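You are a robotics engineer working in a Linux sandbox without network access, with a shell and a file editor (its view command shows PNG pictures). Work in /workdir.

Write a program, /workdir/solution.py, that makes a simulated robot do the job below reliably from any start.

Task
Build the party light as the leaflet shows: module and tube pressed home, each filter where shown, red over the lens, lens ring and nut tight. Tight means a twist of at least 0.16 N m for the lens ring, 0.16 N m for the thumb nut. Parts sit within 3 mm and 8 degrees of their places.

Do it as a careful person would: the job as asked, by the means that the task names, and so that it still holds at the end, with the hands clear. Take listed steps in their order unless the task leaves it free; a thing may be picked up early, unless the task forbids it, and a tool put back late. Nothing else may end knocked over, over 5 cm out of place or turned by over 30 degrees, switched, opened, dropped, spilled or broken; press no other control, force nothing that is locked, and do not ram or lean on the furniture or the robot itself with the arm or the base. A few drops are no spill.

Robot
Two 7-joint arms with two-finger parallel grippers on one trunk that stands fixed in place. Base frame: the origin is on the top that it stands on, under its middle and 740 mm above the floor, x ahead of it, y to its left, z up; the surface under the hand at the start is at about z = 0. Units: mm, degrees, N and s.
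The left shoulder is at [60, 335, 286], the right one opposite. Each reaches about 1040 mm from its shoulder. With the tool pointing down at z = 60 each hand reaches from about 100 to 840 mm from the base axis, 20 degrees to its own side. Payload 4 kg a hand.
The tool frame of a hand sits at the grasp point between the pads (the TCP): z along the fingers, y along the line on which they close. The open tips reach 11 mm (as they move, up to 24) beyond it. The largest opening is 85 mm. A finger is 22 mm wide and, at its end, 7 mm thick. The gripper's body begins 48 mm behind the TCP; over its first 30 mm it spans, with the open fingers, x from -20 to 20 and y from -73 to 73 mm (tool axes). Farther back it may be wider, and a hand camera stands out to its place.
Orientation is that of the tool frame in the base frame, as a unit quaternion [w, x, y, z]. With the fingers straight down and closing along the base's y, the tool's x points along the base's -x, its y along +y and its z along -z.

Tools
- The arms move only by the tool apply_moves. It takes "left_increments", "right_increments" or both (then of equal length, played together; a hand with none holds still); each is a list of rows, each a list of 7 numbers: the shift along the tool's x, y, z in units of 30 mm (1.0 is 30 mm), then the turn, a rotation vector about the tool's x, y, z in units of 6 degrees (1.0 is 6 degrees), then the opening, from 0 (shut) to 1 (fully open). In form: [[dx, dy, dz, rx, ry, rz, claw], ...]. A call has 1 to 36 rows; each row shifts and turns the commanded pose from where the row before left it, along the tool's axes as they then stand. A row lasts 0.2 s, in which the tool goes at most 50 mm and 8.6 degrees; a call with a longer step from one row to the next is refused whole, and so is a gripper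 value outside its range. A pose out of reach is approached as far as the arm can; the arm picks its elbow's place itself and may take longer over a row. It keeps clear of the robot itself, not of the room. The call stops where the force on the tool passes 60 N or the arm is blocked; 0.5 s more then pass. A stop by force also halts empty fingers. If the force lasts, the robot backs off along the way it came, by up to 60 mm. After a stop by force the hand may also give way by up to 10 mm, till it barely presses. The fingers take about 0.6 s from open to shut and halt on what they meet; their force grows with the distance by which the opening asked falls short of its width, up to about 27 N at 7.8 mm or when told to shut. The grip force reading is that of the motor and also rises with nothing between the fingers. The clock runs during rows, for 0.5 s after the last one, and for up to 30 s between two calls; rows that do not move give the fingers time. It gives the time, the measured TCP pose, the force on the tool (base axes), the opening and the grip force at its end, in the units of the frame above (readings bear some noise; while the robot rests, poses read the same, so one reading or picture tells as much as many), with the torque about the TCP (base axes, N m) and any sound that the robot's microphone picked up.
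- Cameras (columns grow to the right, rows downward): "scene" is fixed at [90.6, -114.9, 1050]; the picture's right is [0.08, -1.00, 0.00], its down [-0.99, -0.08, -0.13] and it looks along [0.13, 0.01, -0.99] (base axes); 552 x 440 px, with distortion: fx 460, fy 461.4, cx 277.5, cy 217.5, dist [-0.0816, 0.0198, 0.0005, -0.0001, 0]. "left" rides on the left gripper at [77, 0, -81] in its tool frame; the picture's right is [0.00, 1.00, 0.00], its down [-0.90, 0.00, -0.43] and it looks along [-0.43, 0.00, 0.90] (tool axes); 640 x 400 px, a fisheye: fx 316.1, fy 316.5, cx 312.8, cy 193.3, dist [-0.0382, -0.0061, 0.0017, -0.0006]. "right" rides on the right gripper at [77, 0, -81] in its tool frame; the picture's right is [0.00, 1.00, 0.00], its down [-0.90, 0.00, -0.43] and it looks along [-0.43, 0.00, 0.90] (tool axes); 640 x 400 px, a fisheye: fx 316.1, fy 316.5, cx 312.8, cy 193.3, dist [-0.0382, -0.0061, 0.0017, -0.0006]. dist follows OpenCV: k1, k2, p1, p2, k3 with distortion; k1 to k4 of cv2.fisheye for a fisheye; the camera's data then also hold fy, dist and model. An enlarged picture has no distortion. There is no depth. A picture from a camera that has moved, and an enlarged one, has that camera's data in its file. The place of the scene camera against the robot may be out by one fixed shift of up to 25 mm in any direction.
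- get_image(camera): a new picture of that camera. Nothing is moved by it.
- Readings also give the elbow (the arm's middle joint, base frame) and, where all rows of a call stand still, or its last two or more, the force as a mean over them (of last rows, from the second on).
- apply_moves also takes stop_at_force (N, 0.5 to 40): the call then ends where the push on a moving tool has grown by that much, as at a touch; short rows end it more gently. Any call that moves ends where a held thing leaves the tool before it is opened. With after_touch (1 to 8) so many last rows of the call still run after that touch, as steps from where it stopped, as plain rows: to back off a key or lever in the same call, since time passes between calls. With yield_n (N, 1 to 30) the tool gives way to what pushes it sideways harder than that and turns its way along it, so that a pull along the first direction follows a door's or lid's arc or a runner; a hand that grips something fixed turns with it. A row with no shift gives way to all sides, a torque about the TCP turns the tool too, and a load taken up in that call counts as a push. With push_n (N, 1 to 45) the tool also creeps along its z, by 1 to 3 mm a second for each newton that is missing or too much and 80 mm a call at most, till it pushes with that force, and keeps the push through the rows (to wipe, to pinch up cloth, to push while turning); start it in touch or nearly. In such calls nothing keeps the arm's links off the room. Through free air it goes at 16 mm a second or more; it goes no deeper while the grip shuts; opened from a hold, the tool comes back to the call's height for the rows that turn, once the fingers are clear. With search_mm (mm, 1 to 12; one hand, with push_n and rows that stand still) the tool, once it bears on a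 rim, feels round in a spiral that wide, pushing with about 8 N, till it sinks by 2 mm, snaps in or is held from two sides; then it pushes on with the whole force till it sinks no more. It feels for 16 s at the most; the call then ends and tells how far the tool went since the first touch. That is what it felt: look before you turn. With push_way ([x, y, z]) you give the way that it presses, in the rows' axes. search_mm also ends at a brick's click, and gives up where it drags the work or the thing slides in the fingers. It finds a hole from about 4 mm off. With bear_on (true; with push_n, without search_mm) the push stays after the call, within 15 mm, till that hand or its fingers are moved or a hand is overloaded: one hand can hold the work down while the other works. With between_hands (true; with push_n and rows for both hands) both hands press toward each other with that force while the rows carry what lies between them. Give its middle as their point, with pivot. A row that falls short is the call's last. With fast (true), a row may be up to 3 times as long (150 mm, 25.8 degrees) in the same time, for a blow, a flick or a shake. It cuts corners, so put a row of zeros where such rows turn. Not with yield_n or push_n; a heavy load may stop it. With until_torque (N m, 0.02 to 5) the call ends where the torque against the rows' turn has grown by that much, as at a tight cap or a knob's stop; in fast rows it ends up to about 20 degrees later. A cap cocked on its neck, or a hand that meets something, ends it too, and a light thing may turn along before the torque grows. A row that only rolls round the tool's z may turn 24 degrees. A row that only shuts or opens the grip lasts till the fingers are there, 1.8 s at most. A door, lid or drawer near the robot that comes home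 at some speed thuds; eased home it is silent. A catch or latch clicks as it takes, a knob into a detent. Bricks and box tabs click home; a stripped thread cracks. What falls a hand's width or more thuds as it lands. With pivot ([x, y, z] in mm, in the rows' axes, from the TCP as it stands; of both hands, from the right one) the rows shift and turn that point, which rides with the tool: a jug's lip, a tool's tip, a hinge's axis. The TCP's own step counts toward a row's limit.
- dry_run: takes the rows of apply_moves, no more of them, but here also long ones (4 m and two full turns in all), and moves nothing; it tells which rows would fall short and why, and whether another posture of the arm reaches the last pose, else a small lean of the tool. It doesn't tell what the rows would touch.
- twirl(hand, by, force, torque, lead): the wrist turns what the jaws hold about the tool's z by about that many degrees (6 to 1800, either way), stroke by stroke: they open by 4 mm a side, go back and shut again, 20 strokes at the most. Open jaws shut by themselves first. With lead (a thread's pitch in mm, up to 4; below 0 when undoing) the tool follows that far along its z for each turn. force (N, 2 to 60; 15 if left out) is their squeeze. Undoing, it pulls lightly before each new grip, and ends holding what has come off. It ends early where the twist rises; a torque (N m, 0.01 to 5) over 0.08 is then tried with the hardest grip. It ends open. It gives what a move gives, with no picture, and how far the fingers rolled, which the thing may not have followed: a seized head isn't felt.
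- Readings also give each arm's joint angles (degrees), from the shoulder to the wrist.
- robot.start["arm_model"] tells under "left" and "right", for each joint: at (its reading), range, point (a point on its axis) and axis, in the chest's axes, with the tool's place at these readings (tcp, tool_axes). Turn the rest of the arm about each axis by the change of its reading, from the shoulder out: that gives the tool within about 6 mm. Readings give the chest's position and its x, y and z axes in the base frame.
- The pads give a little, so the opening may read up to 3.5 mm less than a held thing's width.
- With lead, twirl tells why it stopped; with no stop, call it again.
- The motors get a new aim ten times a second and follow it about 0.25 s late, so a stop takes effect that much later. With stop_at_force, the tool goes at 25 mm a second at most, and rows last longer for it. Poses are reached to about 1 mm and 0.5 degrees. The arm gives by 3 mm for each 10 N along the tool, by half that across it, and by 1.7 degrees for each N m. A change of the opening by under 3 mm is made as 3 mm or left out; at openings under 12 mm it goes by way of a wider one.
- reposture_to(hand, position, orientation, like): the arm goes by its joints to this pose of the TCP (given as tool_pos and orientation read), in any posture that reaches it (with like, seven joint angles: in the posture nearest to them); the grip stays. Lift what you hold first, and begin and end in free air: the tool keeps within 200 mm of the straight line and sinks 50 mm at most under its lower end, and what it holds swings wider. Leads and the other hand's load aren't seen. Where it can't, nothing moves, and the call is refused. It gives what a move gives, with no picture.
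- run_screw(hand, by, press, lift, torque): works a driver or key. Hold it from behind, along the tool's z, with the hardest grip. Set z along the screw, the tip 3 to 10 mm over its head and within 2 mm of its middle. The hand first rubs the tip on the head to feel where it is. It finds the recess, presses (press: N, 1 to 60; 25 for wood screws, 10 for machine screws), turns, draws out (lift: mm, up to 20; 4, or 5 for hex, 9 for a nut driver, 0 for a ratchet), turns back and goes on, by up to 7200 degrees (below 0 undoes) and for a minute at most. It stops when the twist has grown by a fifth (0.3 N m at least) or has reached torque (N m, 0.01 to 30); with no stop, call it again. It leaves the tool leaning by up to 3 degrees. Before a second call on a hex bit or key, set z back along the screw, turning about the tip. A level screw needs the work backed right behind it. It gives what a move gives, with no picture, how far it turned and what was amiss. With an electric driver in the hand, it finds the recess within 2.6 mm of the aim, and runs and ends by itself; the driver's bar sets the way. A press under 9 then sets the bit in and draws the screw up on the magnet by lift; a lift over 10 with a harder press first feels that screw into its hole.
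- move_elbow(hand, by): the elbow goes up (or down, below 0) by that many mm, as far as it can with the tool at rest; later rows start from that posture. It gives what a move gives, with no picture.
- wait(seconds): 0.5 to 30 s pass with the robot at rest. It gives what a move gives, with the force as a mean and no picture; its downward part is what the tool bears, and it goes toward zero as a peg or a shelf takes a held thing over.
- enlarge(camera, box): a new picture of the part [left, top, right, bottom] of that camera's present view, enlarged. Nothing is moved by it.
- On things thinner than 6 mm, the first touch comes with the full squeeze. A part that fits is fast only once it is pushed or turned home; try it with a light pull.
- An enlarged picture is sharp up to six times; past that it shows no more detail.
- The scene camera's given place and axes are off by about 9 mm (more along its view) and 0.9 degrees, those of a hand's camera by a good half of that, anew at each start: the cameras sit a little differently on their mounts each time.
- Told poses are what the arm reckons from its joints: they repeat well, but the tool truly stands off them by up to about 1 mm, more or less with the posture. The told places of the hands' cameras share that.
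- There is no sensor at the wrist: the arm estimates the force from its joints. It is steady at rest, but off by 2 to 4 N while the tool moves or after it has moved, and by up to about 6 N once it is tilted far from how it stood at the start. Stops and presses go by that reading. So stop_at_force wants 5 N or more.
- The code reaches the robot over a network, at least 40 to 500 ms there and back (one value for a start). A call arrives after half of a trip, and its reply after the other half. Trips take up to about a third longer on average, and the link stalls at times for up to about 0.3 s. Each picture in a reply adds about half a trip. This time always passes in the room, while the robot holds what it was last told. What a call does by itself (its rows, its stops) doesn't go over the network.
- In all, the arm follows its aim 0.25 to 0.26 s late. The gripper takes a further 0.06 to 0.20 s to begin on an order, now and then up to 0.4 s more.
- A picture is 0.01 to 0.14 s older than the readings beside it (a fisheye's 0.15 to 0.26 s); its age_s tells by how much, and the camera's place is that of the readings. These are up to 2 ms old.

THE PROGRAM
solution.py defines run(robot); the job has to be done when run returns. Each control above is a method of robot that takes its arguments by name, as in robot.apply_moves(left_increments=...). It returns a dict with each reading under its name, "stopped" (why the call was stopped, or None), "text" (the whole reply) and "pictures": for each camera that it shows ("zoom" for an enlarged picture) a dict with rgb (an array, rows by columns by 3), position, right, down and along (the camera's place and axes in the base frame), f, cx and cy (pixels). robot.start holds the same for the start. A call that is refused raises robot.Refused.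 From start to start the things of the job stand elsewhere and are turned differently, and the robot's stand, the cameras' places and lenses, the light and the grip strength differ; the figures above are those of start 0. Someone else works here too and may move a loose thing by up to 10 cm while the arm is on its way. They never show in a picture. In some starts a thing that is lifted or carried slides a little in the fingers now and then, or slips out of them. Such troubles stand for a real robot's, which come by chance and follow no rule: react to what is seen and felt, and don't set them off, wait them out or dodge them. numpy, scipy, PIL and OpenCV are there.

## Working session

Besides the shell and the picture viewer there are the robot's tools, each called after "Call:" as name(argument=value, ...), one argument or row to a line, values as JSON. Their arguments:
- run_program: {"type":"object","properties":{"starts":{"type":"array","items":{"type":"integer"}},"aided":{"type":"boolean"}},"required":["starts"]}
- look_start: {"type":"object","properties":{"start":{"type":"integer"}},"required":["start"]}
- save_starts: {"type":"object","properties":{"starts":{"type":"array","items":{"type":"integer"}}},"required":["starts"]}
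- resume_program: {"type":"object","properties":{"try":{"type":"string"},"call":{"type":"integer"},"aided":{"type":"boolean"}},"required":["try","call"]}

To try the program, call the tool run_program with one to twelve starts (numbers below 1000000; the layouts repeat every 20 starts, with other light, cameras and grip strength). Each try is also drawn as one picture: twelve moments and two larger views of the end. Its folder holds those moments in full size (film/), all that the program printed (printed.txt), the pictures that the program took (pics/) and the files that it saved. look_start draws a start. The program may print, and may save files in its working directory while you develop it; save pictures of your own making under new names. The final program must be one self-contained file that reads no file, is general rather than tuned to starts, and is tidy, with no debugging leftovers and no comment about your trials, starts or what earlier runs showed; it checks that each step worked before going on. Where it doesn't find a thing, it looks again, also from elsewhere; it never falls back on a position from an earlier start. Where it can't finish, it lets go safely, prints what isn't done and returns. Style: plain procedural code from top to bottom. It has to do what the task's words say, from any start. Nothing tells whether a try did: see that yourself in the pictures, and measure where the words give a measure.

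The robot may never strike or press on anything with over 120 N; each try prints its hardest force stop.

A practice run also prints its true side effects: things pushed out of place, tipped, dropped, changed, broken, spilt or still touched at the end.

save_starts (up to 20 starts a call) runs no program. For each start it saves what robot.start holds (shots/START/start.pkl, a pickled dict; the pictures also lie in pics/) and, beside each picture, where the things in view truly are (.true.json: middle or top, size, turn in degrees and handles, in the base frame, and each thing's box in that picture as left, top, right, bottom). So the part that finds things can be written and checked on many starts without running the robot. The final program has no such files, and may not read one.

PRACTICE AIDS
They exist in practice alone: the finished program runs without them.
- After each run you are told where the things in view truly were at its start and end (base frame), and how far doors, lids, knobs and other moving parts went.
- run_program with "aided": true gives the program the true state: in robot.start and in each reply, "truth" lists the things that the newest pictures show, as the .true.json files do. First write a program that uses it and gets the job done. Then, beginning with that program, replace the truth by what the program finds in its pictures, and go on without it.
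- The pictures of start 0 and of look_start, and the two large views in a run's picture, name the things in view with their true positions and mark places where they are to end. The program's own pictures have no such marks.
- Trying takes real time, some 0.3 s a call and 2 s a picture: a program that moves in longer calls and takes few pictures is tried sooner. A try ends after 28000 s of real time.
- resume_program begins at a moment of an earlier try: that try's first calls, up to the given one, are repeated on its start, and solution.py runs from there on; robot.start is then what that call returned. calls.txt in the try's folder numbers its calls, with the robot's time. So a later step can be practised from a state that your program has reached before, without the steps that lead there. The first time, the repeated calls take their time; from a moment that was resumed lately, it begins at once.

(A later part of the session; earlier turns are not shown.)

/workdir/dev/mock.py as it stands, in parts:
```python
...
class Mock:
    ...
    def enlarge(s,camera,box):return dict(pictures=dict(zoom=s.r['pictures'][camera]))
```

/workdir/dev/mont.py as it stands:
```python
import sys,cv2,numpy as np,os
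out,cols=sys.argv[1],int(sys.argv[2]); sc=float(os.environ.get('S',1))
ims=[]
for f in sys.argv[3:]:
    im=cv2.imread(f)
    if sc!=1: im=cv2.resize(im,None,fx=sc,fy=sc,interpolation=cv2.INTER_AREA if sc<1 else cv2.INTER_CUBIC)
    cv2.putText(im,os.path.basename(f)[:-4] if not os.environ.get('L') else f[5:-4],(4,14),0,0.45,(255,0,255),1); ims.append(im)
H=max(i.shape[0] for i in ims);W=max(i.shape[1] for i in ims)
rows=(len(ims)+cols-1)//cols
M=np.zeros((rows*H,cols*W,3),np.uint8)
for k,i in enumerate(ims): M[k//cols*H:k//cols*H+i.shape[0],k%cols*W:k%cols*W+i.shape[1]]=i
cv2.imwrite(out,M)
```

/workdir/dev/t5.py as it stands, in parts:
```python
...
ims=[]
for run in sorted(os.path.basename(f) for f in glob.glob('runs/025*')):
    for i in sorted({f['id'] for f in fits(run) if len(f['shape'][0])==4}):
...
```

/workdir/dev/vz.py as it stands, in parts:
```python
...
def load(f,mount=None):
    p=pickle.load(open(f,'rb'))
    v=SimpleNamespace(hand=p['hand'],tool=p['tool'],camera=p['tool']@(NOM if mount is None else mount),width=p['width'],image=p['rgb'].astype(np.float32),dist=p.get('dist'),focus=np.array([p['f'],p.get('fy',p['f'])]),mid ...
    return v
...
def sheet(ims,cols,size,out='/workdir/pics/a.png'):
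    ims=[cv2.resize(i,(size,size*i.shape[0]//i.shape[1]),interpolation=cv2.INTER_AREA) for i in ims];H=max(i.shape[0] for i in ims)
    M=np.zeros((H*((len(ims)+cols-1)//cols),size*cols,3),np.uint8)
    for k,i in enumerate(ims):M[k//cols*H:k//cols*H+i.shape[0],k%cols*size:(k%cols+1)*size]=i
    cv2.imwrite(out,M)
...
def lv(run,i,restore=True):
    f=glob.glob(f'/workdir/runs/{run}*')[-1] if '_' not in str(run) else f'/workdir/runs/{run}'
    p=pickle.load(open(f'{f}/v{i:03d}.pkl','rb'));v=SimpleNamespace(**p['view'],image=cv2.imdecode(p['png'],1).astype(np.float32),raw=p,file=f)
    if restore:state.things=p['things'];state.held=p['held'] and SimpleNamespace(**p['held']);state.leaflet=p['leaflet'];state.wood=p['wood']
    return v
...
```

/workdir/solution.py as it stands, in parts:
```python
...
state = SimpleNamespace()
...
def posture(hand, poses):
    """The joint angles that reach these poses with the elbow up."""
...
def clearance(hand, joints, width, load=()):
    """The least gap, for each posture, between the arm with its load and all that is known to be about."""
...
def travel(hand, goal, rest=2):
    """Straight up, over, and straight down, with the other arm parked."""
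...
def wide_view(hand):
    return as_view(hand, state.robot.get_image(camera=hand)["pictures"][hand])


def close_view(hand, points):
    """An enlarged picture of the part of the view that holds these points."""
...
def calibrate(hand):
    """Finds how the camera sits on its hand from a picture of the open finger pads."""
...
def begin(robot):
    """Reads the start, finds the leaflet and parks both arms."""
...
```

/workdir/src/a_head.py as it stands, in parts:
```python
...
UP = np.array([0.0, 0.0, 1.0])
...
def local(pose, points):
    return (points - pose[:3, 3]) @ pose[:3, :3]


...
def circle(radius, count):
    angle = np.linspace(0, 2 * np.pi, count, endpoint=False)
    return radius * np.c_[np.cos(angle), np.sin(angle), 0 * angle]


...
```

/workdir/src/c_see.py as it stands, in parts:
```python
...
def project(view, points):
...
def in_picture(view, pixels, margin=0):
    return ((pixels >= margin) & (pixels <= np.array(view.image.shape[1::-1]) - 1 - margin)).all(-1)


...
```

```bash
cd /workdir && cat src/g_act.py dev/log.py
```

```text
# ---------------------------------------------------------------- handling parts

def look(hand, name, pose):
    return close_view(hand, carried(pose, 1.15 * contour(name)))


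def find(name):
    """Looks for a thing from above where it last was, and then from farther and farther away."""
    last = state.last[name][:2, 3]
    survey([name], [last, *sorted(LOOKOUTS, key=lambda spot: length(spot - last))])


def lose(name, pose, why):
    state.things.pop(name, None)
    state.last[name] = pose
    return Trouble(f"the {name} {why}")


def is_held(hand, name):
    return abs(state.read[hand + "_width"] - PARTS[name].width) < 3.5


def pick(name, hand, grip, pose):
    """Measures a part from just above, grips it and lifts it."""
    width, believed = PARTS[name].width, state.things[name]
    set_opening(hand, width + SPARE)
    travel(hand, raised(pose, 70))
    seen, quality = fit_in_place(look(hand, name, believed), name, believed)
    if quality < 0.55:
        raise lose(name, believed, "is not where it was")
    state.things[name] = seen
    planned, pose = pose, nearest_yaw(tool_poses(grip, seen), pose[3])
    if length(pose[:3] - planned[:3]) > 8:
        raise Trouble(f"the {name} has moved")
    pitch = np.radians(pose[4])
    pose[2] = max(pose[2], 2 + tips(width) * np.cos(pitch) + 11 * abs(np.sin(pitch)))
    go(hand, raised(pose, 50))
    if go(hand, pose, rest=2, step=5, stop_at_force=8):
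        raise lose(name, seen, "or something near it is in the fingers' way")
    set_opening(hand, 0)
    if not is_held(hand, name):
        raise lose(name, seen, "was missed")
    state.held = SimpleNamespace(name=name, hand=hand, pose=np.linalg.inv(measured_frame(hand)) @ state.things.pop(name))
    state.held.pose[1, 3] = 0
    go(hand, hover(pose), step=20)


def measure_grip():
    """Finds how the part sits in the fingers."""
    held = state.held
    if not is_held(held.hand, held.name):
        raise Trouble(f"the {held.name} has left the fingers")
    view = look(held.hand, held.name, measured_frame(held.hand) @ held.pose)
    shape, pose, axes = SHAPES[held.name], view.tool @ held.pose, view.tool[:3, :3]
    spin, hidden = 3 if held.name == "wheel" else 0, [(fingers(view.width), view.tool)]
    pose, quality = fit(view, shape, pose, (2, 0.5, 0, 0, 2, spin), 4, hidden, axes)
    slid, better = fit(view, shape, pose, (5, 0.5, 5, 0, 10, spin), 12, hidden, axes)
    if better > quality + 0.1:
        pose, quality = slid, better
    if quality < 0.4:
        raise Trouble(f"cannot see how the {held.name} is held")
    held.pose = np.linalg.inv(view.tool) @ pose


def measure_base(hand, name):
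    """Measures the housing or the mounted wheel, and moves what is mounted on it along."""
    believed = state.things[name]
    pose, quality = fit_in_place(look(hand, name, believed), name, believed, reach=6)
    if quality < 0.45:
        raise Trouble(f"the {name} is not where it was")
    for other in [name, *state.done[state.done.index(name) + 1:]]:
        state.things[other] = pose @ np.linalg.inv(believed) @ state.things[other]


def carry_to(goal):
    """Brings the held part over a goal."""
    held = state.held
    poses = tool_poses(held.pose, goal, 90 if held.name == "wheel" else 10)
    cost = placing_costs(held.hand, held.name, poses, goal)
    if cost.min() == np.inf:
        raise Trouble(f"cannot put the {held.name} there with this grip")
    travel(held.hand, hover(poses[cost.argmin()]), rest=3)
    measure_grip()


def pose_for(goal):
    """The tool pose, near the present one, that puts the held part at a goal."""
    return nearest_yaw(tool_poses(state.held.pose, goal), state.aim[state.held.hand][3])


def foot_height():
    return (measured_frame(state.held.hand) @ state.held.pose)[2, 3]


def release(pose):
    """Opens the fingers and draws them up."""
    hand, name = state.held.hand, state.held.name
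    state.held, state.things[name] = None, pose
    set_opening(hand, PARTS[name].width + SPARE - 3)
    go(hand, hover(state.aim[hand]), rest=2, step=15)


def put_down(station):
    carry_to(station)
    pose = pose_for(station)
    go(state.held.hand, hover(pose))
    if go(state.held.hand, raised(pose, 8), step=10, stop_at_force=8) and foot_height() > station[2, 3] + 12:
        raise Trouble("something is in the way")
    go(state.held.hand, raised(pose, -1), step=1.5, stop_at_force=6)
    release(station)


def seat(name):
    """Lowers the held part into its place; where it meets the rim, tries a little to each side."""
    hand, spec = state.held.hand, PARTS[name]
    pose, clear = pose_for(rest_of(name)), spec.rim - spec.rest + 4
    go(hand, hover(pose))
    if go(hand, raised(pose, clear), step=10, stop_at_force=8):
        raise Trouble(f"something is in the way of the {name}")
    for count, shift in enumerate([np.zeros(3), *circle(1.1, 6), *circle(2.2, 9)]):
        attempt = pose + [*shift, (0, 2, -2)[count % 3] * (name == "wheel"), 0]
        go(hand, raised(attempt, state.aim[hand][2] - pose[2]), rest=1)
        go(hand, raised(attempt, -1.5 if spec.push < 10 else -14), rest=2, step=1.5, stop_at_force=spec.push)
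        if not is_held(hand, name):
            raise Trouble(f"the {name} has left the fingers")
        L('   seat', name, count, 'foot %.1f' % foot_height(), state.read[hand + '_wrist_force'])
        if foot_height() < spec.rest + 1.8:
            return
        go(hand, raised(state.aim[hand], 4))
    raise Trouble(f"the {name} does not go in")


def check(hand, name, goal, tolerance):
    """Looks whether a part that has been let go sits where it should."""
    view = look(hand, name, goal)
    hidden, spin = blockers(view, name), 3 if name == "wheel" else 0
    pose, quality = max((fit(view, SHAPES[name], frame(z * UP) @ goal, (1, 1, 2, 0, 0, spin), 3, hidden)
                         for z in (0, 3, 6, 9)), key=QUALITY)
    L('   check', name, local(goal, pose[:3, 3]), 'q %.2f' % quality)
    if quality < 0.45:
        raise lose(name, goal, "is not at its place")
    state.things[name] = pose if name == "wheel" else goal
    if length(pose[:3, 3] - goal[:3, 3]) > tolerance:
        state.things[name] = pose
        raise Trouble(f"the {name} is not home")


def mount(name):
    """Takes a part, by way of another spot if one grip will not do, and puts it in its place."""
    for _ in range(4):
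        if state.held:
            break
        if name not in state.things:
            find(name)
        cost, *plan = plan_move(name, state.things[name], rest_of(name))
        if cost < np.inf:
            pick(name, *plan)
        else:
            station = way_station(name)
            pick(name, *plan_move(name, state.things[name], station)[1:])
            put_down(station)
    hand = state.held.hand
    carry_to(rest_of(name))
    measure_base(hand, PARTS[name].base)
    seat(name)
    release(rest_of(name))
    check(hand, name, rest_of(name), 3)


def twist(hand):
    return state.read[hand + "_moment"][2]


def tighten(name):
    """Turns a part clockwise, stroke by stroke and bearing down on it, until the twist stays high."""
    hand, start, sweep = screwing_range(name)
    opening = PARTS[name].width + 9
    set_opening(hand, opening)
    travel(hand, hover(start))
    measure_base(hand, PARTS[name].base)
    start = nearest_yaw(tool_poses(grip_for(name, 0), seat_of(name) @ frame(1 * UP)), start[3])
    idle, turned, high = [twist(hand)], 0, 0
    if go(hand, start, rest=1, step=8, stop_at_force=8):
        raise Trouble(f"something is in the way of the {name}")
    while high < 3:
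        if turned > 4500:
            raise Trouble(f"the {name} does not get tight")
        idle.append(twist(hand))
        set_opening(hand, 0)
        if not is_held(hand, name):
            raise lose(name, seat_of(name), "was missed")
        go(hand, raised(start, -2.5))
        stroke = 0
        while stroke < sweep and high < 3:
            step = min(10 if high else 40, sweep - stroke)
            roll(hand, -step)
            stroke += step
            high = high + 1 if twist(hand) - np.median(idle) > 0.25 else 0
            L('   twist', turned + stroke, '%.2f' % (twist(hand) - np.median(idle)), state.read[hand + '_wrist_force'], state.read[hand + '_tool_pos'], state.read[hand + '_width'])
        turned += stroke
        if high == 3 and name == "ring":
            go(hand, raised(start + [0, 0, 0, -stroke, 0], -14), step=1.5, stop_at_force=24)
        set_opening(hand, opening)
        idle.append(twist(hand))
        if high < 3:
            go(hand, raised(state.aim[hand], 2.5))
            roll(hand, stroke)
    go(hand, hover(state.aim[hand]), rest=2, step=15)
    check(hand, name, seat_of(name), 2.5)


def back_off():
    """After a setback: opens fingers that hold nothing, and lifts the hands."""
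    for hand in SIDE:
        held = state.held if state.held and state.held.hand == hand else None
        if held and not is_held(hand, held.name):
            state.last[held.name], state.held, held = measured_frame(hand), None, None
        if not held and state.opening[hand] == 0:
            set_opening(hand, min(85, max(30, state.read[hand + "_width"] + 10)))
        if state.aim[hand][2] < LOW + 20:
            go(hand, hover(state.aim[hand]), step=15)


def persist(action, name):
    """Tries a step again after each setback, a limited number of times."""
    for state.setbacks in range(8):
        try:
            return action(name)
        except Trouble as trouble:
            print(f"{trouble}; trying again")
            back_off()
    raise Trouble(f"gave up on the {name}")


def run(robot):
    try:
        begin(robot)
        survey(list(SIGNS), LOOKOUTS, least=3)
        for name in PARTS:
            persist(mount, name)
            if name in ("ring", "nut"):
                persist(tighten, name)
            state.done.append(name)
    except Trouble as trouble:
        print(f"{trouble}. Not done: {', '.join(name for name in PARTS if name not in state.done)}")
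    for hand in SIDE:
        if not state.parked[hand]:
            park(hand)
    print("done", state.done)


import pickle as _pk, time as _time
np.set_printoptions(precision=1, suppress=True, linewidth=200)
_N=[0]
_as_view=as_view
def as_view(hand,picture):
    v=_as_view(hand,picture);v.id=None
    if picture is not state.robot.start["pictures"][hand]:
        _N[0]+=1;v.id=_N[0]
        ok,png=cv2.imencode('.png',picture['rgb'])
        _pk.dump(dict(png=png,view={k:x for k,x in vars(v).items() if k!='image'},things=dict(state.things),held=state.held and vars(state.held).copy(),leaflet=getattr(state,'leaflet',None),wood=dict(state.wood),truth=state.read.get('truth')),open(f'v{v.id:03d}.pkl','wb'))
    return v
_LONG=dict(housing='party light housing',wheel='filter wheel',tube='lens tube',ring='lens ring',nut='thumb nut',module='led module',red='red filter',green='green filter',blue='blue filter',yellow='yellow filter')
_LOG=open('log.txt','w')
def L(*a):print(f"{state.read.get('time',0):6.1f}",*a,file=_LOG,flush=True)
_FITS=[]
_fit=fit
def fit(view,shape,pose,freedom,reach,blockers=(),axes=None):
    P,q=_fit(view,shape,pose,freedom,reach,blockers,axes)
    _FITS.append(dict(id=view.id,shape=shape,pose=pose,freedom=freedom,reach=reach,blockers=blockers,axes=axes,out=P,q=q));_pk.dump(_FITS,open('fits.pkl','wb'))
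    n=[k for k in SHAPES if SHAPES[k] is shape]
    L('  fit',view.id,n[0] if n else 'pads',P[:3,3],'moved',(P-pose)[:3,3],Rotation.from_matrix(P[:3,:3]@pose[:3,:3].T).as_rotvec(degrees=True),'q %.2f'%q)
    return P,q
_note=note
def note(reply):
    r=_note(reply)
    x=[l[:110] for l in reply['text'].splitlines() if l.startswith('heard') or 'out of reach' in l]+([reply['stopped'][:110]] if reply.get('stopped') else [])
    if x:L('   !',x)
    return r
def _trace(name):
    f=globals()[name]
    def g(*a,**k):
        L(name,*[x for x in a if isinstance(x,(str,int,float)) or (isinstance(x,np.ndarray) and x.ndim==1)])
        try:return f(*a,**k)
        except Trouble as e:L(name,'TROUBLE',e);raise
    globals()[name]=g
for _n in 'travel scan survey park pick mount put_down seat tighten stage release check'.split():
    if _n in globals():_trace(_n)
```

```bash
cd /workdir && cat dev/m2.py dev/m3.py dev/mock.py dev/vz.py dev/show.py; ls runs; ls shots/12 shots/12/pics; python3 -c "
import json;print(json.dumps(json.load(open('shots/12/pics/000_scene.true.json')))[:3000])"
```

```text
exec(open('/workdir/dev/vz.py').read());exec(open('/workdir/dev/mock.py').read())
def world(s):
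    r=Mock(s);global wide_view
    wide_view=lambda hand:SimpleNamespace(**{**vars(as_view(hand,r.start['pictures'][hand])),'camera':CAM[hand]})
    state.read=r.start;CAM={h:measured_frame(h)@CAMERA for h in SIDE};begin(r);T=truth(s)
    state.things={n:true_pose(T,n) for n in LONG}
    state.bare=(GRID[...,0]>-100)
    for k,t in T.items():
        if k not in LONG.values() and k!='leaflet':state.bare&=length(GRID[...,:2]-t['centre'][:2])>t['size'][0]/2
    map_clutter();return T
for s in map(int,sys.argv[1:]):
  for mh in ([None] if not os.environ.get('MH') else range(0,360,45)):
    T=world(s);t=time.time();out=[]
    if mh is not None:state.things['module']=frame((*T['led module']['centre'][:2],11.5),(0,0,mh))@frame(turn=(0,90,0))@frame((0,0,-14))
    for n in PARTS:
        try:
            c,h,g,p=plan_move(n,state.things[n],rest_of(n));pre=''
            if c==np.inf:
                S=way_station(n);c,h,g,p=plan_move(n,state.things[n],S);pre=f'[{h[0]}{p[4]:.0f} {c:.0f}>{S[0,3]:.0f},{S[1,3]:.0f}]';state.things[n]=S
                c,h,g,p=plan_move(n,state.things[n],rest_of(n))
            out.append(f'{n[:3]}{pre}:{h[0]}{p[4]:.0f}({c:.0f})')
            state.things[n]=seat_of(n)
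            if n in('ring','nut'):h,p,sw=screwing_range(n);out.append(f'{h[0]}sw{sw}')
        except Trouble as e:out.append('!!'+str(e));state.things[n]=seat_of(n)
        if mh is not None:break
    print(s,*out,round(time.time()-t))
src=open('/workdir/dev/m2.py').read();exec(src[:src.index('for s in map')])
for s,n in [(0,'module'),(1,'module'),(5,'module'),(12,'green')]:
    T=world(s);print(s,T[LONG[n]]['centre'],T[LONG[n]]['yaw'])
    for h in SIDE:
        for lean in ((35,55,65,-35,-55,-65) if n=='module' else (0,15,30,-15,-30)):
            g=grip_for(n,lean);P=tool_poses(g,state.things[n]);J=posture(h,P)
            gap=clearance(h,posture(h,raised(P,8)),PARTS[n].width+14);r=np.minimum(joint_room(J),joint_room(posture(h,hover(P))))
            k=[i for i in range(len(P)) if abs(P[i,4])<70];k=max(k,key=lambda i:min(gap[i],r[i]))
            print('  ',h,lean,P[k].round(),J[k].round(),'room %.0f gap %.0f'%(r[k],gap[k]),'puts',(placing_costs(h,n,tool_poses(g,rest_of(n)),rest_of(n))<np.inf).sum())
import pickle,json,glob,numpy as np
from scipy.spatial.transform import Rotation as Rot
def truth(s):
    T={}
    for k in (s%20,s%20+20):
      for f in sorted(glob.glob(f'/workdir/shots/{k}/pics/*.true.json')):
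        for t in json.load(open(f))['things']: T.setdefault(t['name'],t)
    return T
class Mock:
    class Refused(Exception):pass
    def __init__(s,n):
        s.start=pickle.load(open(f'/workdir/shots/{n}/start.pkl','rb'));s.start['truth']=list(truth(n).values());s.r=dict(s.start);s.rows=0
    def get(s,h):
        q=s.r[h+'_orientation'];return np.array(s.r[h+'_tool_pos'],float),Rot.from_quat([*q[1:],q[0]])
    def put(s,h,p,R):
        q=R.as_quat();s.r[h+'_orientation']=[q[3],*q[:3]];s.r[h+'_tool_pos']=list(p)
    def apply_moves(s,**k):
        for h in('left','right'):
            rows=k.get(h+'_increments',[]);assert len(rows)<=36
            for row in rows:
                assert np.linalg.norm(row[:3])*30<=50 and (np.linalg.norm(row[3:6])*6<=8.6 or np.linalg.norm(row[:5])<1e-6),row
                p,R=s.get(h);s.put(h,p+R.apply(row[:3])*30,R*Rot.from_rotvec(np.array(row[3:6])*6,degrees=True));s.r[h+'_width']=row[6]*85;s.rows+=1
        return dict(s.r)
    def reposture_to(s,hand,position,orientation,like):
        s.r[hand+'_tool_pos']=position;s.r[hand+'_orientation']=orientation;s.r[hand+'_joint angles']=like;return dict(s.r)
    def get_image(s,camera):return dict(s.r)
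    def enlarge(s,camera,box):return dict(pictures=dict(zoom=s.r['pictures'][camera]))
import sys,pickle,glob,os,time
for f in sorted(glob.glob('/workdir/src/[a-y]_*.py')):exec(compile(open(f).read(),f,'exec'))
np.set_printoptions(precision=2,suppress=True,linewidth=200)
NOM=frame((77,0,-81),(0,-25.5,0))@frame(turn=(0,0,90))
def load(f,mount=None):
    p=pickle.load(open(f,'rb'))
    v=SimpleNamespace(hand=p['hand'],tool=p['tool'],camera=p['tool']@(NOM if mount is None else mount),width=p['width'],image=p['rgb'].astype(np.float32),dist=p.get('dist'),focus=np.array([p['f'],p.get('fy',p['f'])]),middle=np.array([p['cx'],p['cy']]),raw=p,file=f)
    return v
def draw(v,shape,pose,blockers=(),im=None,text=''):
    if im is None:im=v.image[...,::-1].astype(np.uint8).copy()
    P,W=visible_edges(v,shape,pose,blockers)
    if len(P):
        px,n=edge_normals(v,pose,P,W);sl=max(1.5,.4*pixels_per_mm(v,pose[:3,3]))
        o,s=edge_offsets(cv2.GaussianBlur(v.image,(0,0),1),px,n,sl)
        for p,a,b in zip(px,o,s):cv2.circle(im,tuple((p*16).astype(int).tolist()),18,(0,255,0) if abs(a)<sl and b>.05 else (255,0,255),-1,cv2.LINE_AA,4)
    cv2.putText(im,text,(4,im.shape[0]-8),0,.7,(255,255,0),2)
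    return im
def sheet(ims,cols,size,out='/workdir/pics/a.png'):
    ims=[cv2.resize(i,(size,size*i.shape[0]//i.shape[1]),interpolation=cv2.INTER_AREA) for i in ims];H=max(i.shape[0] for i in ims)
    M=np.zeros((H*((len(ims)+cols-1)//cols),size*cols,3),np.uint8)
    for k,i in enumerate(ims):M[k//cols*H:k//cols*H+i.shape[0],k%cols*size:(k%cols+1)*size]=i
    cv2.imwrite(out,M)
LONG=dict(housing='party light housing',wheel='filter wheel',tube='lens tube',ring='lens ring',nut='thumb nut',module='led module',red='red filter',green='green filter',blue='blue filter',yellow='yellow filter')
def true_pose(T,n):
    t=T[LONG[n]];P=frame((*t['centre'][:2],0),(0,0,t['yaw']))
    if n=='housing':P=P@frame((-38,0,0))
    if n=='module':P=P@frame((0,0,11.5),(0,90,0))@frame((0,0,-14))
    return P
def lv(run,i,restore=True):
    f=glob.glob(f'/workdir/runs/{run}*')[-1] if '_' not in str(run) else f'/workdir/runs/{run}'
    p=pickle.load(open(f'{f}/v{i:03d}.pkl','rb'));v=SimpleNamespace(**p['view'],image=cv2.imdecode(p['png'],1).astype(np.float32),raw=p,file=f)
    if restore:state.things=p['things'];state.held=p['held'] and SimpleNamespace(**p['held']);state.leaflet=p['leaflet'];state.wood=p['wood']
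    return v
def fits(run):return pickle.load(open(f'/workdir/runs/{run}/fits.pkl','rb'))
exec(open('/workdir/dev/vz.py').read())
ims=[];size=int(os.environ.get('Z',400))
for a in sys.argv[1:]:
    if '_' in a:run=a;F=fits(run);continue
    v=lv(run,int(a));f=[x for x in F if x['id']==int(a)]
    if f and not os.environ.get('RAW'):
        b=max(f,key=lambda x:x['q']);ims.append(draw(v,b['shape'],b['out'],b['blockers'],text=f"{run[-2:]} {a} {b['q']:.2f}"))
    else:im=v.image[...,::-1].astype(np.uint8).copy();cv2.putText(im,a,(4,24),0,.8,(255,255,0),2);ims.append(im)
sheet(ims,min(len(ims),1600//size),size)
002_start14
003_start7
004_start2
005_start2
006_start2
007_start7
008_start7
009_start7
010_start7
011_start7
012_start7
013_start7
014_start7
015_start7
016_start7
017_start7
018_start7
019_start7
020_start7
022_start2
022_start6
023_start2
023_start6
024_start2
024_start6
025_start1
025_start10
025_start11
025_start12
025_start16
025_start3
shots/12:
pics
start.pkl

shots/12/pics:
000_left.json
000_left.png
000_left.true.json
000_right.json
000_right.png
000_right.true.json
000_scene.json
000_scene.png
000_scene.true.json
{"time_s": 0.0, "things": [{"name": "party light housing", "centre": [197.0, 79.0, 66.0], "size": [160.0, 120.0, 132.0], "yaw": -90.0, "tilt": 0, "foot_top_z": [0.0, 132.0], "box": [248, 193, 314, 244]}, {"name": "filter wheel", "centre": [218.0, -214.0, 12.0], "size": [144.0, 144.0, 24.0], "yaw": -98.0, "tilt": 0, "foot_top_z": [0.0, 24.0], "handles": [[218.0, -214.0, 16.0]], "box": [362, 181, 417, 233]}, {"name": "red filter", "centre": [43.0, -108.0, 9.0], "size": [32.0, 32.0, 17.0], "yaw": -180.0, "tilt": 0, "foot_top_z": [0.0, 17.0], "box": [353, 267, 367, 281]}, {"name": "green filter", "centre": [91.0, 43.0, 9.0], "size": [32.0, 32.0, 17.0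], "yaw": 179.0, "tilt": 0, "foot_top_z": [0.0, 17.0], "box": [291, 252, 304, 265]}, {"name": "blue filter", "centre": [76.0, -56.0, 9.0], "size": [32.0, 32.0, 17.0], "yaw": 71.0, "tilt": 0, "foot_top_z": [0.0, 17.0], "box": [331, 256, 344, 269]}, {"name": "yellow filter", "centre": [144.0, -57.0, 9.0], "size": [32.0, 32.0, 17.0], "yaw": 12.0, "tilt": 0, "foot_top_z": [0.0, 17.0], "box": [328, 229, 341, 242]}, {"name": "led module", "centre": [337.0, 250.0, 12.0], "size": [23.0, 23.0, 28.0], "yaw": -52.0, "tilt": 90, "foot_top_z": [0.0, 23.0], "box": [206, 168, 219, 179]}, {"name": "lens tube", "centre": [315.0, -65.0, 21.0], "size": [40.0, 40.0, 42.0], "yaw": 150.0, "tilt": 0, "foot_top_z": [0.0, 42.0], "box": [323, 164, 340, 183]}, {"name": "lens ring", "centre": [317.0, 76.0, 8.0], "size": [44.0, 44.0, 16.0], "yaw": 91.0, "tilt": 0, "foot_top_z": [0.0, 16.0], "box": [270, 169, 286, 187]}, {"name": "thumb nut", "centre": [244.0, 257.0, 8.0], "size": [28.0, 28.0, 16.0], "yaw": 47.0, "tilt": 0, "foot_top_z": [0.0, 16.0], "box": [205, 201, 217, 212]}, {"name": "leaflet", "centre": [514.0, 56.0, 133.0], "size": [420.0, 193.0, 265.0], "yaw": -89.0, "tilt": 0, "foot_top_z": [0.0, 265.0], "box": [188, 31, 366, 150]}, {"name": "pitch knob", "centre": [305.0, -350.0, 9.0], "size": [19.0, 19.0, 18.0], "yaw": -90.0, "tilt": 0, "foot_top_z": [0.0, 18.0], "box": [429, 169, 438, 177]}, {"name": "volume knob", "centre": [335.0, -390.0, 9.0], "size": [19.0, 19.0, 18.0], "yaw": -90.0, "tilt": 0, "foot_top_z": [0.0, 18.0], "box": [441, 158, 450, 167]}]}
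```

Call:
look_start(
  start=12,
)

```text
time: 0.0
left_tool_pos: [414.5, 351.9, 352.0]
left_orientation: [0.001, -0.001, 1.0, 0.0]
left_wrist_force: [0.0, 0.0, 0.0]
left_moment: [0.0, 0.0, 0.0]
left_width: 85.1
left_gripper_force: 0.0
left_joint angles: [116.4, -40.0, 72.7, 93.4, 38.4, 98.3, 137.9]
left_elbow: [186.9, 563.9, 611.9]
right_tool_pos: [453.4, -80.9, 302.8]
right_orientation: [0.001, 0.0, 1.0, 0.001]
right_wrist_force: [0.0, 0.0, 0.0]
right_moment: [0.0, 0.0, 0.0]
right_width: 85.1
right_gripper_force: 0.1
right_joint angles: [18.3, 23.5, -21.2, 79.3, 8.5, 78.6, 140.4]
right_elbow: [218.9, -283.0, 672.9]
chest position: [0.1, -0.1, 285.8]
chest axes: [[1.0, 0.0004, 0.0], [-0.0004, 1.0, 0.0], [0.0, 0.0, 1.0]]
pictures: runs/026_start12/pics/000_scene.png, runs/026_start12/pics/000_right.png, runs/026_start12/pics/000_left.png
```

```bash
cd /workdir && ls runs/025_start12 runs/025_start12/film | head -80; python3 dev/m2.py $(seq 0 19)
```

```text
runs/025_start12:
calls.txt
film
film.png
fits.pkl
log.txt
pics
printed.txt
solution.py
v001.pkl
v002.pkl
v003.pkl
v004.pkl
v005.pkl
v006.pkl
v007.pkl
v008.pkl
v009.pkl
v010.pkl
v011.pkl
v012.pkl
v013.pkl
v014.pkl
v015.pkl
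v016.pkl
v017.pkl
v018.pkl
v019.pkl
v020.pkl
v021.pkl
v022.pkl
v023.pkl
v024.pkl
v025.pkl
v026.pkl
v027.pkl

runs/025_start12/film:
00_0s.png
01_10s.png
02_24s.png
03_29s.png
04_42s.png
05_48s.png
06_59s.png
07_65s.png
08_76s.png
09_81s.png
10_96s.png
11_100s.png
0 !!cannot reach the module tub:l0(-92) rin:r0(-111) lsw100 whe:r-15(-64) red:l0(-112) yel:l0(-112) blu:l0(-112) gre:l0(-106) nut:r0(-111) lsw280 14
1 !!cannot reach the module tub:r0(-92) rin:l0(-107) lsw100 whe:r0(-101) red:l0(-95) yel:l0(-111) blu:l0(-112) gre:l0(-112) nut:r0(-112) lsw280 23
2 mod:r45(-22) tub:l0(-92) rin:r0(-112) lsw100 whe:r0(-101) red:l0(-112) yel:l0(-112) blu:l-30(-54) gre:r0(-112) nut:l0(-111) lsw280 1
3 mod:l35(-16) tub:r-15(-66) rin:l0(-106) lsw100 whe:r0(-101) red:l0(-109) yel:r0(-112) blu:r0(-112) gre:r0(-88) nut:r0(-112) lsw280 1
4 mod:r35(-0) tub:r0(-92) rin:l0(-112) lsw100 whe:r0(-101) red:r0(-106) yel:l0(-112) blu:l15(-85) gre:r15(-85) nut:r0(-112) lsw280 1
5 !!cannot reach the module tub:r0(-92) rin:r0(-112) lsw100 whe:l0(-101) red:l-15(-85) yel:l0(-112) blu:r0(-112) gre:r0(-112) nut:r0(-112) lsw280 13
6 mod:r55(14) tub:r0(-92) rin:r0(-111) lsw100 whe:r0(-91) red:l-15(-71) yel:r0(-112) blu:l0(-112) gre:r-15(-75) nut:l0(-108) lsw280 1
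7 mod:r25(-32) tub:r-15(-81) rin:l0(-107) lsw100 whe:l0(-100) red:l0(-104) yel:l15(-77) blu:l0(-112) gre:l0(-112) nut:r0(-105) lsw280 1
8 !!cannot reach the module tub:l0(-92) rin:r0(-104) lsw100 whe:r0(-92) red:l-15(-66) yel:l0(-111) blu:l0(-112) gre:r0(-109) nut:r0(-112) lsw280 20
9 mod:l-35(-11) tub:r0(-92) rin:r-15(-81) lsw100 whe:l0(-87) red:l-15(-80) yel:l-30(-55) blu:l0(-112) gre:l0(-112) nut:r0(-112) lsw280 1
10 !!cannot reach the module tub:l-15(-66) rin:l0(-112) lsw100 whe:r15(-54) red:l30(-56) yel:r-30(-30) blu:l15(-64) gre:l0(-112) nut:l0(-112) lsw280 14
11 mod:l25(-19) tub:l0(-80) rin:r0(-112) lsw100 whe:r0(-101) red:r15(-85) yel:l-15(-85) blu:l0(-112) gre:r0(-112) nut:l-42(-19) lsw280 1
12 mod:l25(-12) tub:r0(-92) rin:r0(-112) lsw100 whe:l0(-93) red:l15(-75) yel:l0(-102) blu:l-15(-80) !!cannot reach the green nut:r0(-112) lsw280 3
13 mod:r35(-28) tub:l0(-86) rin:r15(-80) lsw100 whe:l0(-101) red:l0(-112) yel:l-30(-44) blu:l0(-101) gre:l0(-112) nut:r0(-112) lsw280 1
14 !!cannot reach the module tub:l-15(-81) rin:r0(-112) lsw100 whe:r0(-90) red:r0(-112) yel:r0(-102) blu:l0(-112) gre:r0(-112) nut:r0(-109) lsw280 16
15 !!cannot reach the module tub:r0(-89) rin:r0(-110) lsw100 whe:r0(-80) red:l0(-109) yel:l0(-112) blu:l0(-112) gre:l0(-105) nut:l0(-111) lsw280 12
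16 mod:l35(-22) tub:r0(-74) rin:r-15(-48) rsw100 whe:r0(-101) red:r-15(-72) yel:r0(-112) blu:r0(-112) gre:r0(-107) nut:r-15(-70) rsw280 1
17 mod:l35(-26) tub:r0(-92) rin:r0(-112) lsw100 whe:r0(-96) red:l-15(-85) yel:l0(-112) blu:r0(-112) gre:r0(-112) nut:l0(-110) lsw280 1
18 !!cannot reach the module tub:l0(-92) rin:r0(-100) lsw100 whe:l0(-101) red:l0(-112) yel:l0(-112) blu:l0(-112) gre:r0(-112) nut:r0(-112) lsw280 18
19 mod[l-25 -75>66,-92]:l45(4) tub:r-15(-71) rin:r0(-112) lsw100 whe:r0(-101) red:r0(-112) yel:l0(-105) blu:l0(-112) gre:r-15(-78) nut:r0(-106) lsw280 4
```

View /workdir/runs/026_start12/pics/000_scene.png

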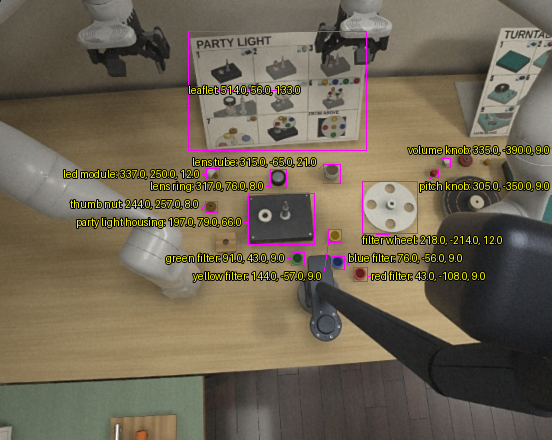

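View /workdir/runs/025_start12/film.png

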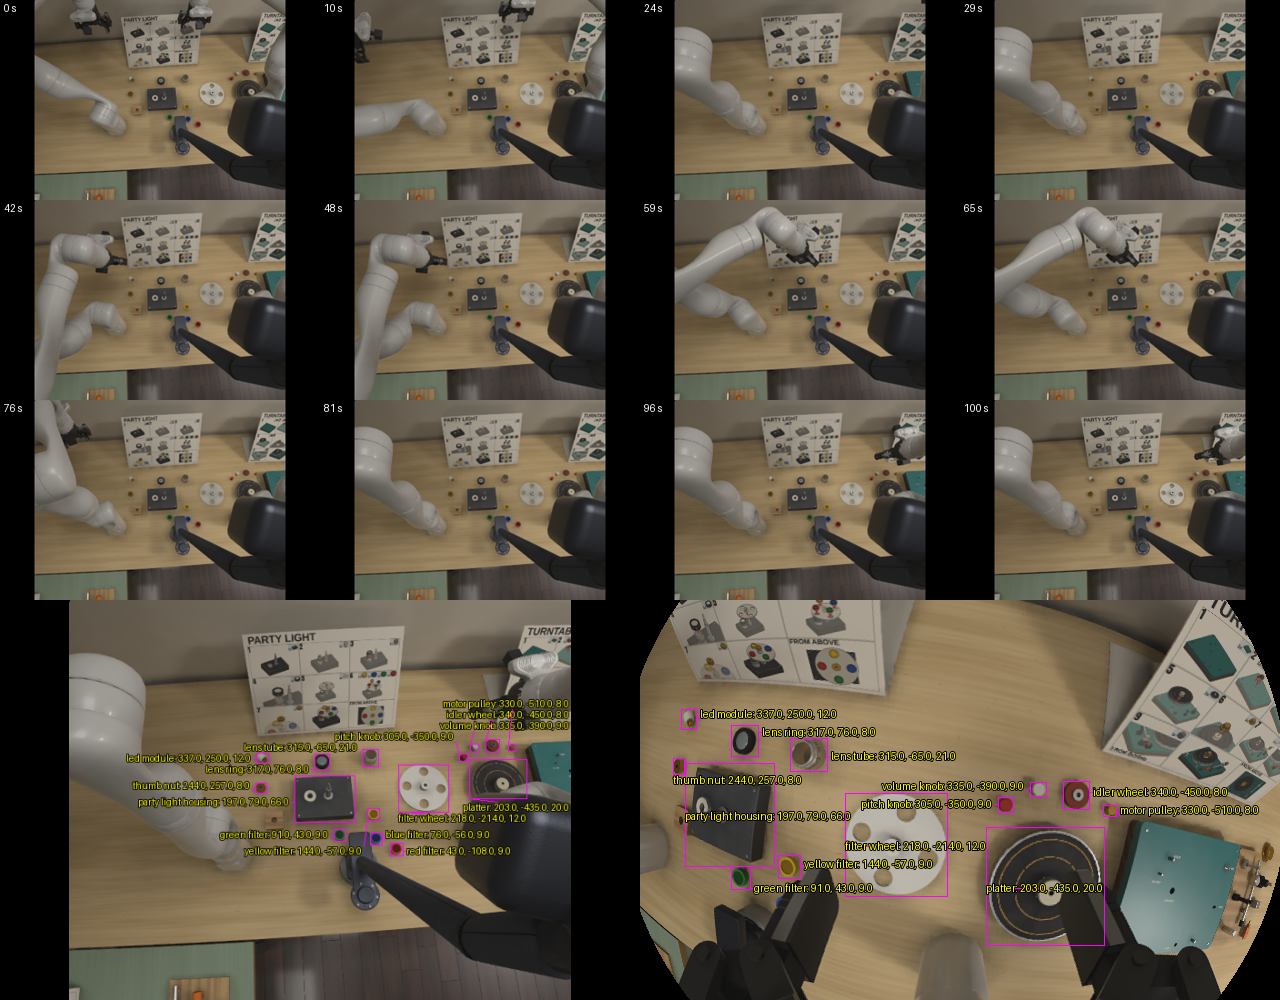

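```bash
cd /workdir && cat > dev/t7.py <<'E'
exec(open('/workdir/dev/vz.py').read())
ims=[]
for run in sorted(glob.glob('runs/025*')):
    run=run[5:]
    for f in sorted(glob.glob(f'runs/{run}/v*.pkl')):
        i=int(f[-7:-4]);v=lv(run,i)
        if v.dist is None:continue
        px=project(v,np.array([[0,0,60.]]))
        if in_picture(v,px,30)[0] and local(v.camera,np.array([0,0,60.]))[2]>0:
            print(run,i,px,v.camera[:3,3])
            im=v.image[...,::-1].astype(np.uint8).copy()
            x,y=px[0].astype(int);K=5
            im=cv2.copyMakeBorder(im,200,200,200,200,cv2.BORDER_CONSTANT)[y+200-80:y+200+80,x+200-80:x+200+80]
            im=cv2.resize(im,None,fx=K,fy=K,interpolation=cv2.INTER_CUBIC)
            im=np.clip(255*(im/255.)**.6,0,255).astype(np.uint8)
            def dr(P,c):
                q=(project(v,P)-[x-80,y-80]+.5)*K
                cv2.polylines(im,[q.astype(np.int32)],True,c,1,cv2.LINE_AA)
            dr(circle(47,40),(0,255,0));dr(circle(47,40)+35*UP,(0,255,0))
            dr(np.array([[0,0,0],[100,0,0.]]),(0,0,255));dr(np.array([[0,0,0],[0,0,150.]]),(255,0,0))
            cv2.putText(im,f'{run[-2:]} {i}',(4,24),0,.8,(255,255,0),2)
            ims.append(im)
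sheet(ims[:12],4,400)
E
python3 dev/t7.py
```

```text
025_start1 4 [[515.   338.03]] [302.38 280.35 446.  ]
025_start1 15 [[484.28 305.74]] [300.9   28.97 445.9 ]
025_start1 21 [[138.15 307.26]] [304.8  -25.99 446.35]
025_start1 22 [[107.46 339.4 ]] [ 306.45 -280.34  446.41]
025_start10 4 [[520.04 336.83]] [296.76 279.87 433.67]
025_start10 14 [[489.5 302.6]] [297.2   31.13 433.28]
025_start10 19 [[138.75 308.61]] [298.01 -24.45 435.65]
025_start10 22 [[107.07 339.99]] [ 301.99 -275.14  436.07]
025_start11 4 [[521.93 341.9 ]] [303.08 278.54 434.68]
025_start11 17 [[490.31 308.72]] [301.35  27.74 434.28]
025_start11 26 [[136.78 306.19]] [302.19 -26.44 435.01]
025_start11 30 [[103.56 336.83]] [ 303.77 -278.52  434.45]
025_start12 4 [[517.65 340.4 ]] [306.42 277.76 446.65]
025_start12 19 [[485.02 306.99]] [304.01  23.3  446.63]
025_start12 25 [[138.48 306.34]] [302.47 -26.12 440.03]
025_start12 27 [[107.11 338.74]] [ 303.37 -279.41  440.21]
025_start16 4 [[520.58 337.59]] [304.66 282.99 441.88]
025_start16 14 [[488.18 306.12]] [305.55  29.41 441.42]
025_start16 24 [[138.43 306.52]] [302.26 -26.89 440.02]
025_start16 33 [[107.01 338.9 ]] [ 303.67 -279.51  440.01]
025_start3 4 [[517.95 337.47]] [298.75 278.32 435.68]
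025_start3 19 [[485.31 303.13]] [298.01  29.4  435.38]
025_start3 26 [[139.07 307.48]] [302.19 -24.81 440.85]
025_start3 30 [[107.6  338.67]] [ 305.32 -277.81  441.05]
```

View /workdir/pics/a.png

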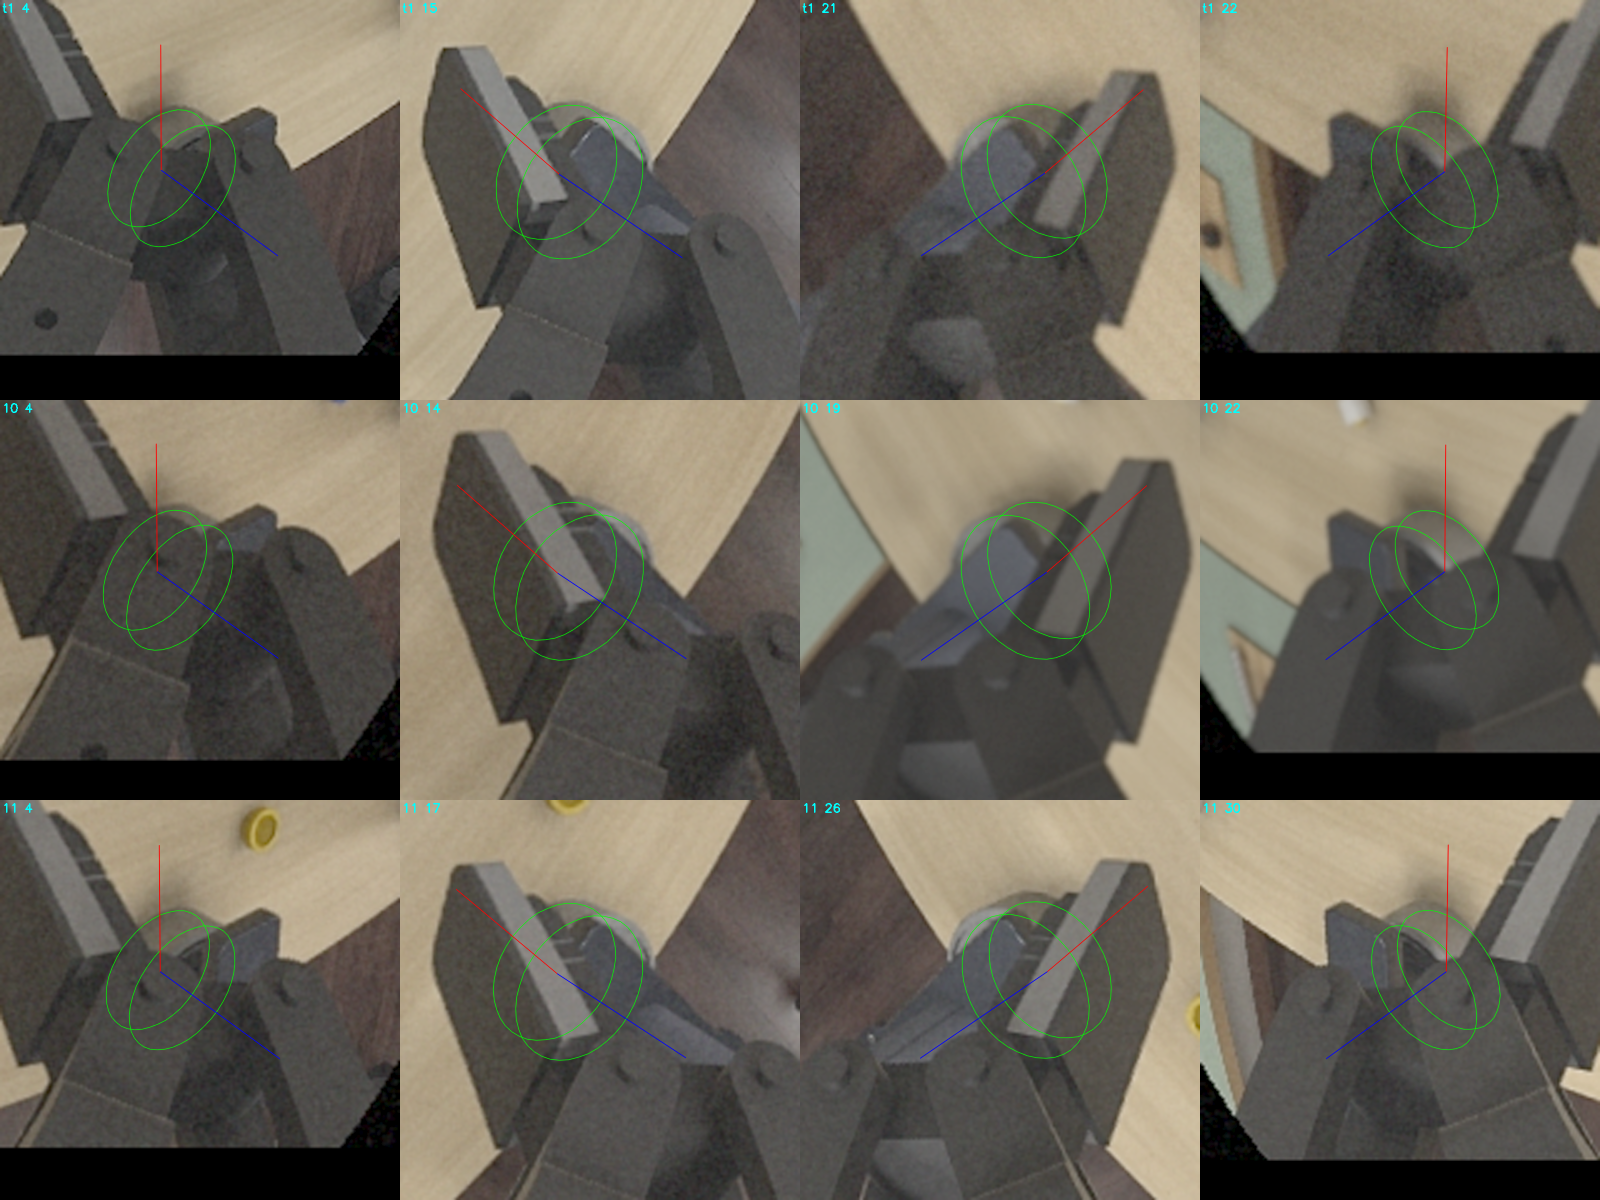

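```bash
cd /workdir && cat > dev/e5.py <<'E'

def run(robot):
    begin(robot)
    for hand,pose in [('right',(60,-200,260,-90,-25)),('right',(0,-200,260,-90,-25)),('left',(0,200,260,90,-25)),('left',(190,30,260,0,-20))]:
        pose=np.array(pose,float)
        print(posture(hand,pose), clearance(hand,posture(hand,pose[None]),85))
        try:travel(hand,pose)
        except Trouble as e:print(e);continue
        if not state.calibrated[hand]:calibrate(hand)
        wide_view(hand)
        close_view(hand,np.array([[-130,-50,0],[100,50,0],[-130,50,200],[100,-50,120.]]))
    robot.enlarge(camera='scene',box=[260,220,400,360])
E
cat src/[a-f]_*.py dev/log.py dev/e5.py > solution.py
```

```text
(no output)
```

Call:
run_program(
  starts=[12],
)

```text
start 12: the program ran to its end; ended at 72 s after 30 calls; force stops 0; side effects: none; picture: runs/027_start12/film.png
truly, at the start (base frame, mm): party light housing middle [197.0, 79.0, 66.0], turned -90.0 degrees; filter wheel middle [218.0, -214.0, 12.0], turned -98.0 degrees; red filter middle [43.0, -108.0, 9.0], turned -180.0 degrees; green filter middle [91.0, 43.0, 9.0], turned 179.0 degrees; blue filter middle [76.0, -56.0, 9.0], turned 71.0 degrees; yellow filter middle [144.0, -57.0, 9.0], turned 12.0 degrees; led module middle [337.0, 250.0, 12.0], turned -52.0 degrees; lens tube middle [315.0, -65.0, 21.0], turned 150.0 degrees; lens ring middle [317.0, 76.0, 8.0], turned 91.0 degrees; thumb nut middle [244.0, 257.0, 8.0], turned 47.0 degrees; leaflet middle [514.0, 56.0, 133.0], turned -89.0 degrees; pitch knob middle [305.0, -350.0, 9.0], turned -90.0 degrees; volume knob middle [335.0, -390.0, 9.0], turned -90.0 degrees
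truly, at the end (base frame, mm): party light housing middle [197.0, 79.0, 66.0], turned -90.0 degrees; filter wheel middle [218.0, -214.0, 12.0], turned -98.0 degrees; red filter middle [43.0, -108.0, 9.0], turned -180.0 degrees; green filter middle [91.0, 43.0, 9.0], turned 179.0 degrees; blue filter middle [76.0, -56.0, 9.0], turned 71.0 degrees; yellow filter middle [144.0, -57.0, 9.0], turned 12.0 degrees; led module middle [337.0, 250.0, 12.0], turned -52.0 degrees; lens tube middle [315.0, -65.0, 21.0], turned 150.0 degrees; lens ring middle [317.0, 76.0, 8.0], turned 91.0 degrees; thumb nut middle [244.0, 257.0, 8.0], turned 47.0 degrees; lamp holder block middle [145.0, 220.0, 8.0], turned -90.0 degrees; leaflet middle [514.0, 56.0, 133.0], turned -89.0 degrees; turntable plinth middle [220.0, -690.0, 29.0], turned -90.0 degrees; platter middle [203.0, -435.0, 20.0], turned -90.0 degrees; arm rest middle [220.0, -890.0, 41.0], turned -90.0 degrees
[-90.  -47.9  -0.  142.9  -0.  110.   -0. ] [-54.4]
the right arm stopped: out of reach
[-179.2  -35.    -0.   141.7   25.9   75.2   82.1] [-26.7]
the right arm stopped: it found no way there; nothing moved
[-179.2  -35.    -0.   141.7   25.9   75.2   82.1] [-26.7]
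the left arm stopped: out of reach
[ 51.8  14.    0.  103.1 -16.1  76.1 -46.1] [131.3]
```

```bash
cd /workdir && ls runs/027_start12 runs/027_start12/pics; cat runs/027_start12/log.txt | grep -v fit; S=1 python3 dev/mont.py pics/a.png 3 $(ls runs/027_start12/pics/*.png | tail -3)
```

```text
runs/027_start12:
calls.txt
film
film.png
fits.pkl
log.txt
pics
printed.txt
solution.py
v001.pkl
v002.pkl
v003.pkl
v004.pkl
v005.pkl

runs/027_start12/pics:
000_left.json
000_left.png
000_right.json
000_right.png
000_scene.json
000_scene.png
002_left.json
002_left.png
004_right.json
004_right.png
036_zoom.json
036_zoom.png
037_left.json
037_left.png
038_zoom.json
038_zoom.png
040_zoom.json
040_zoom.png
   3.7 park left
   3.7 travel left [ 60. 630. 350.  90.   0.]
  19.6 park right
  19.6 travel right [  60. -630.  350.  -90.    0.]
  29.9 travel right [  60. -200.  260.  -90.  -25.]
  36.7    ! ["right hand out of reach, approached as far as the arm can: row 2 (row 2: the arm would meet the robot's body; "]
  36.7 travel TROUBLE the right arm stopped: out of reach
  36.7 travel right [   0. -200.  260.  -90.  -25.]
  37.9 travel TROUBLE the right arm stopped: it found no way there; nothing moved
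  37.9 travel left [  0. 200. 260.  90. -25.]
  37.9 park right
  37.9 travel right [  60. -630.  350.  -90.    0.]
  52.0    ! ["left hand out of reach, approached as far as the arm can: row 2 (row 2: the arm would meet the robot's body; s"]
  52.0 travel TROUBLE the left arm stopped: out of reach
  52.0 travel left [190.  30. 260.   0. -20.]
```

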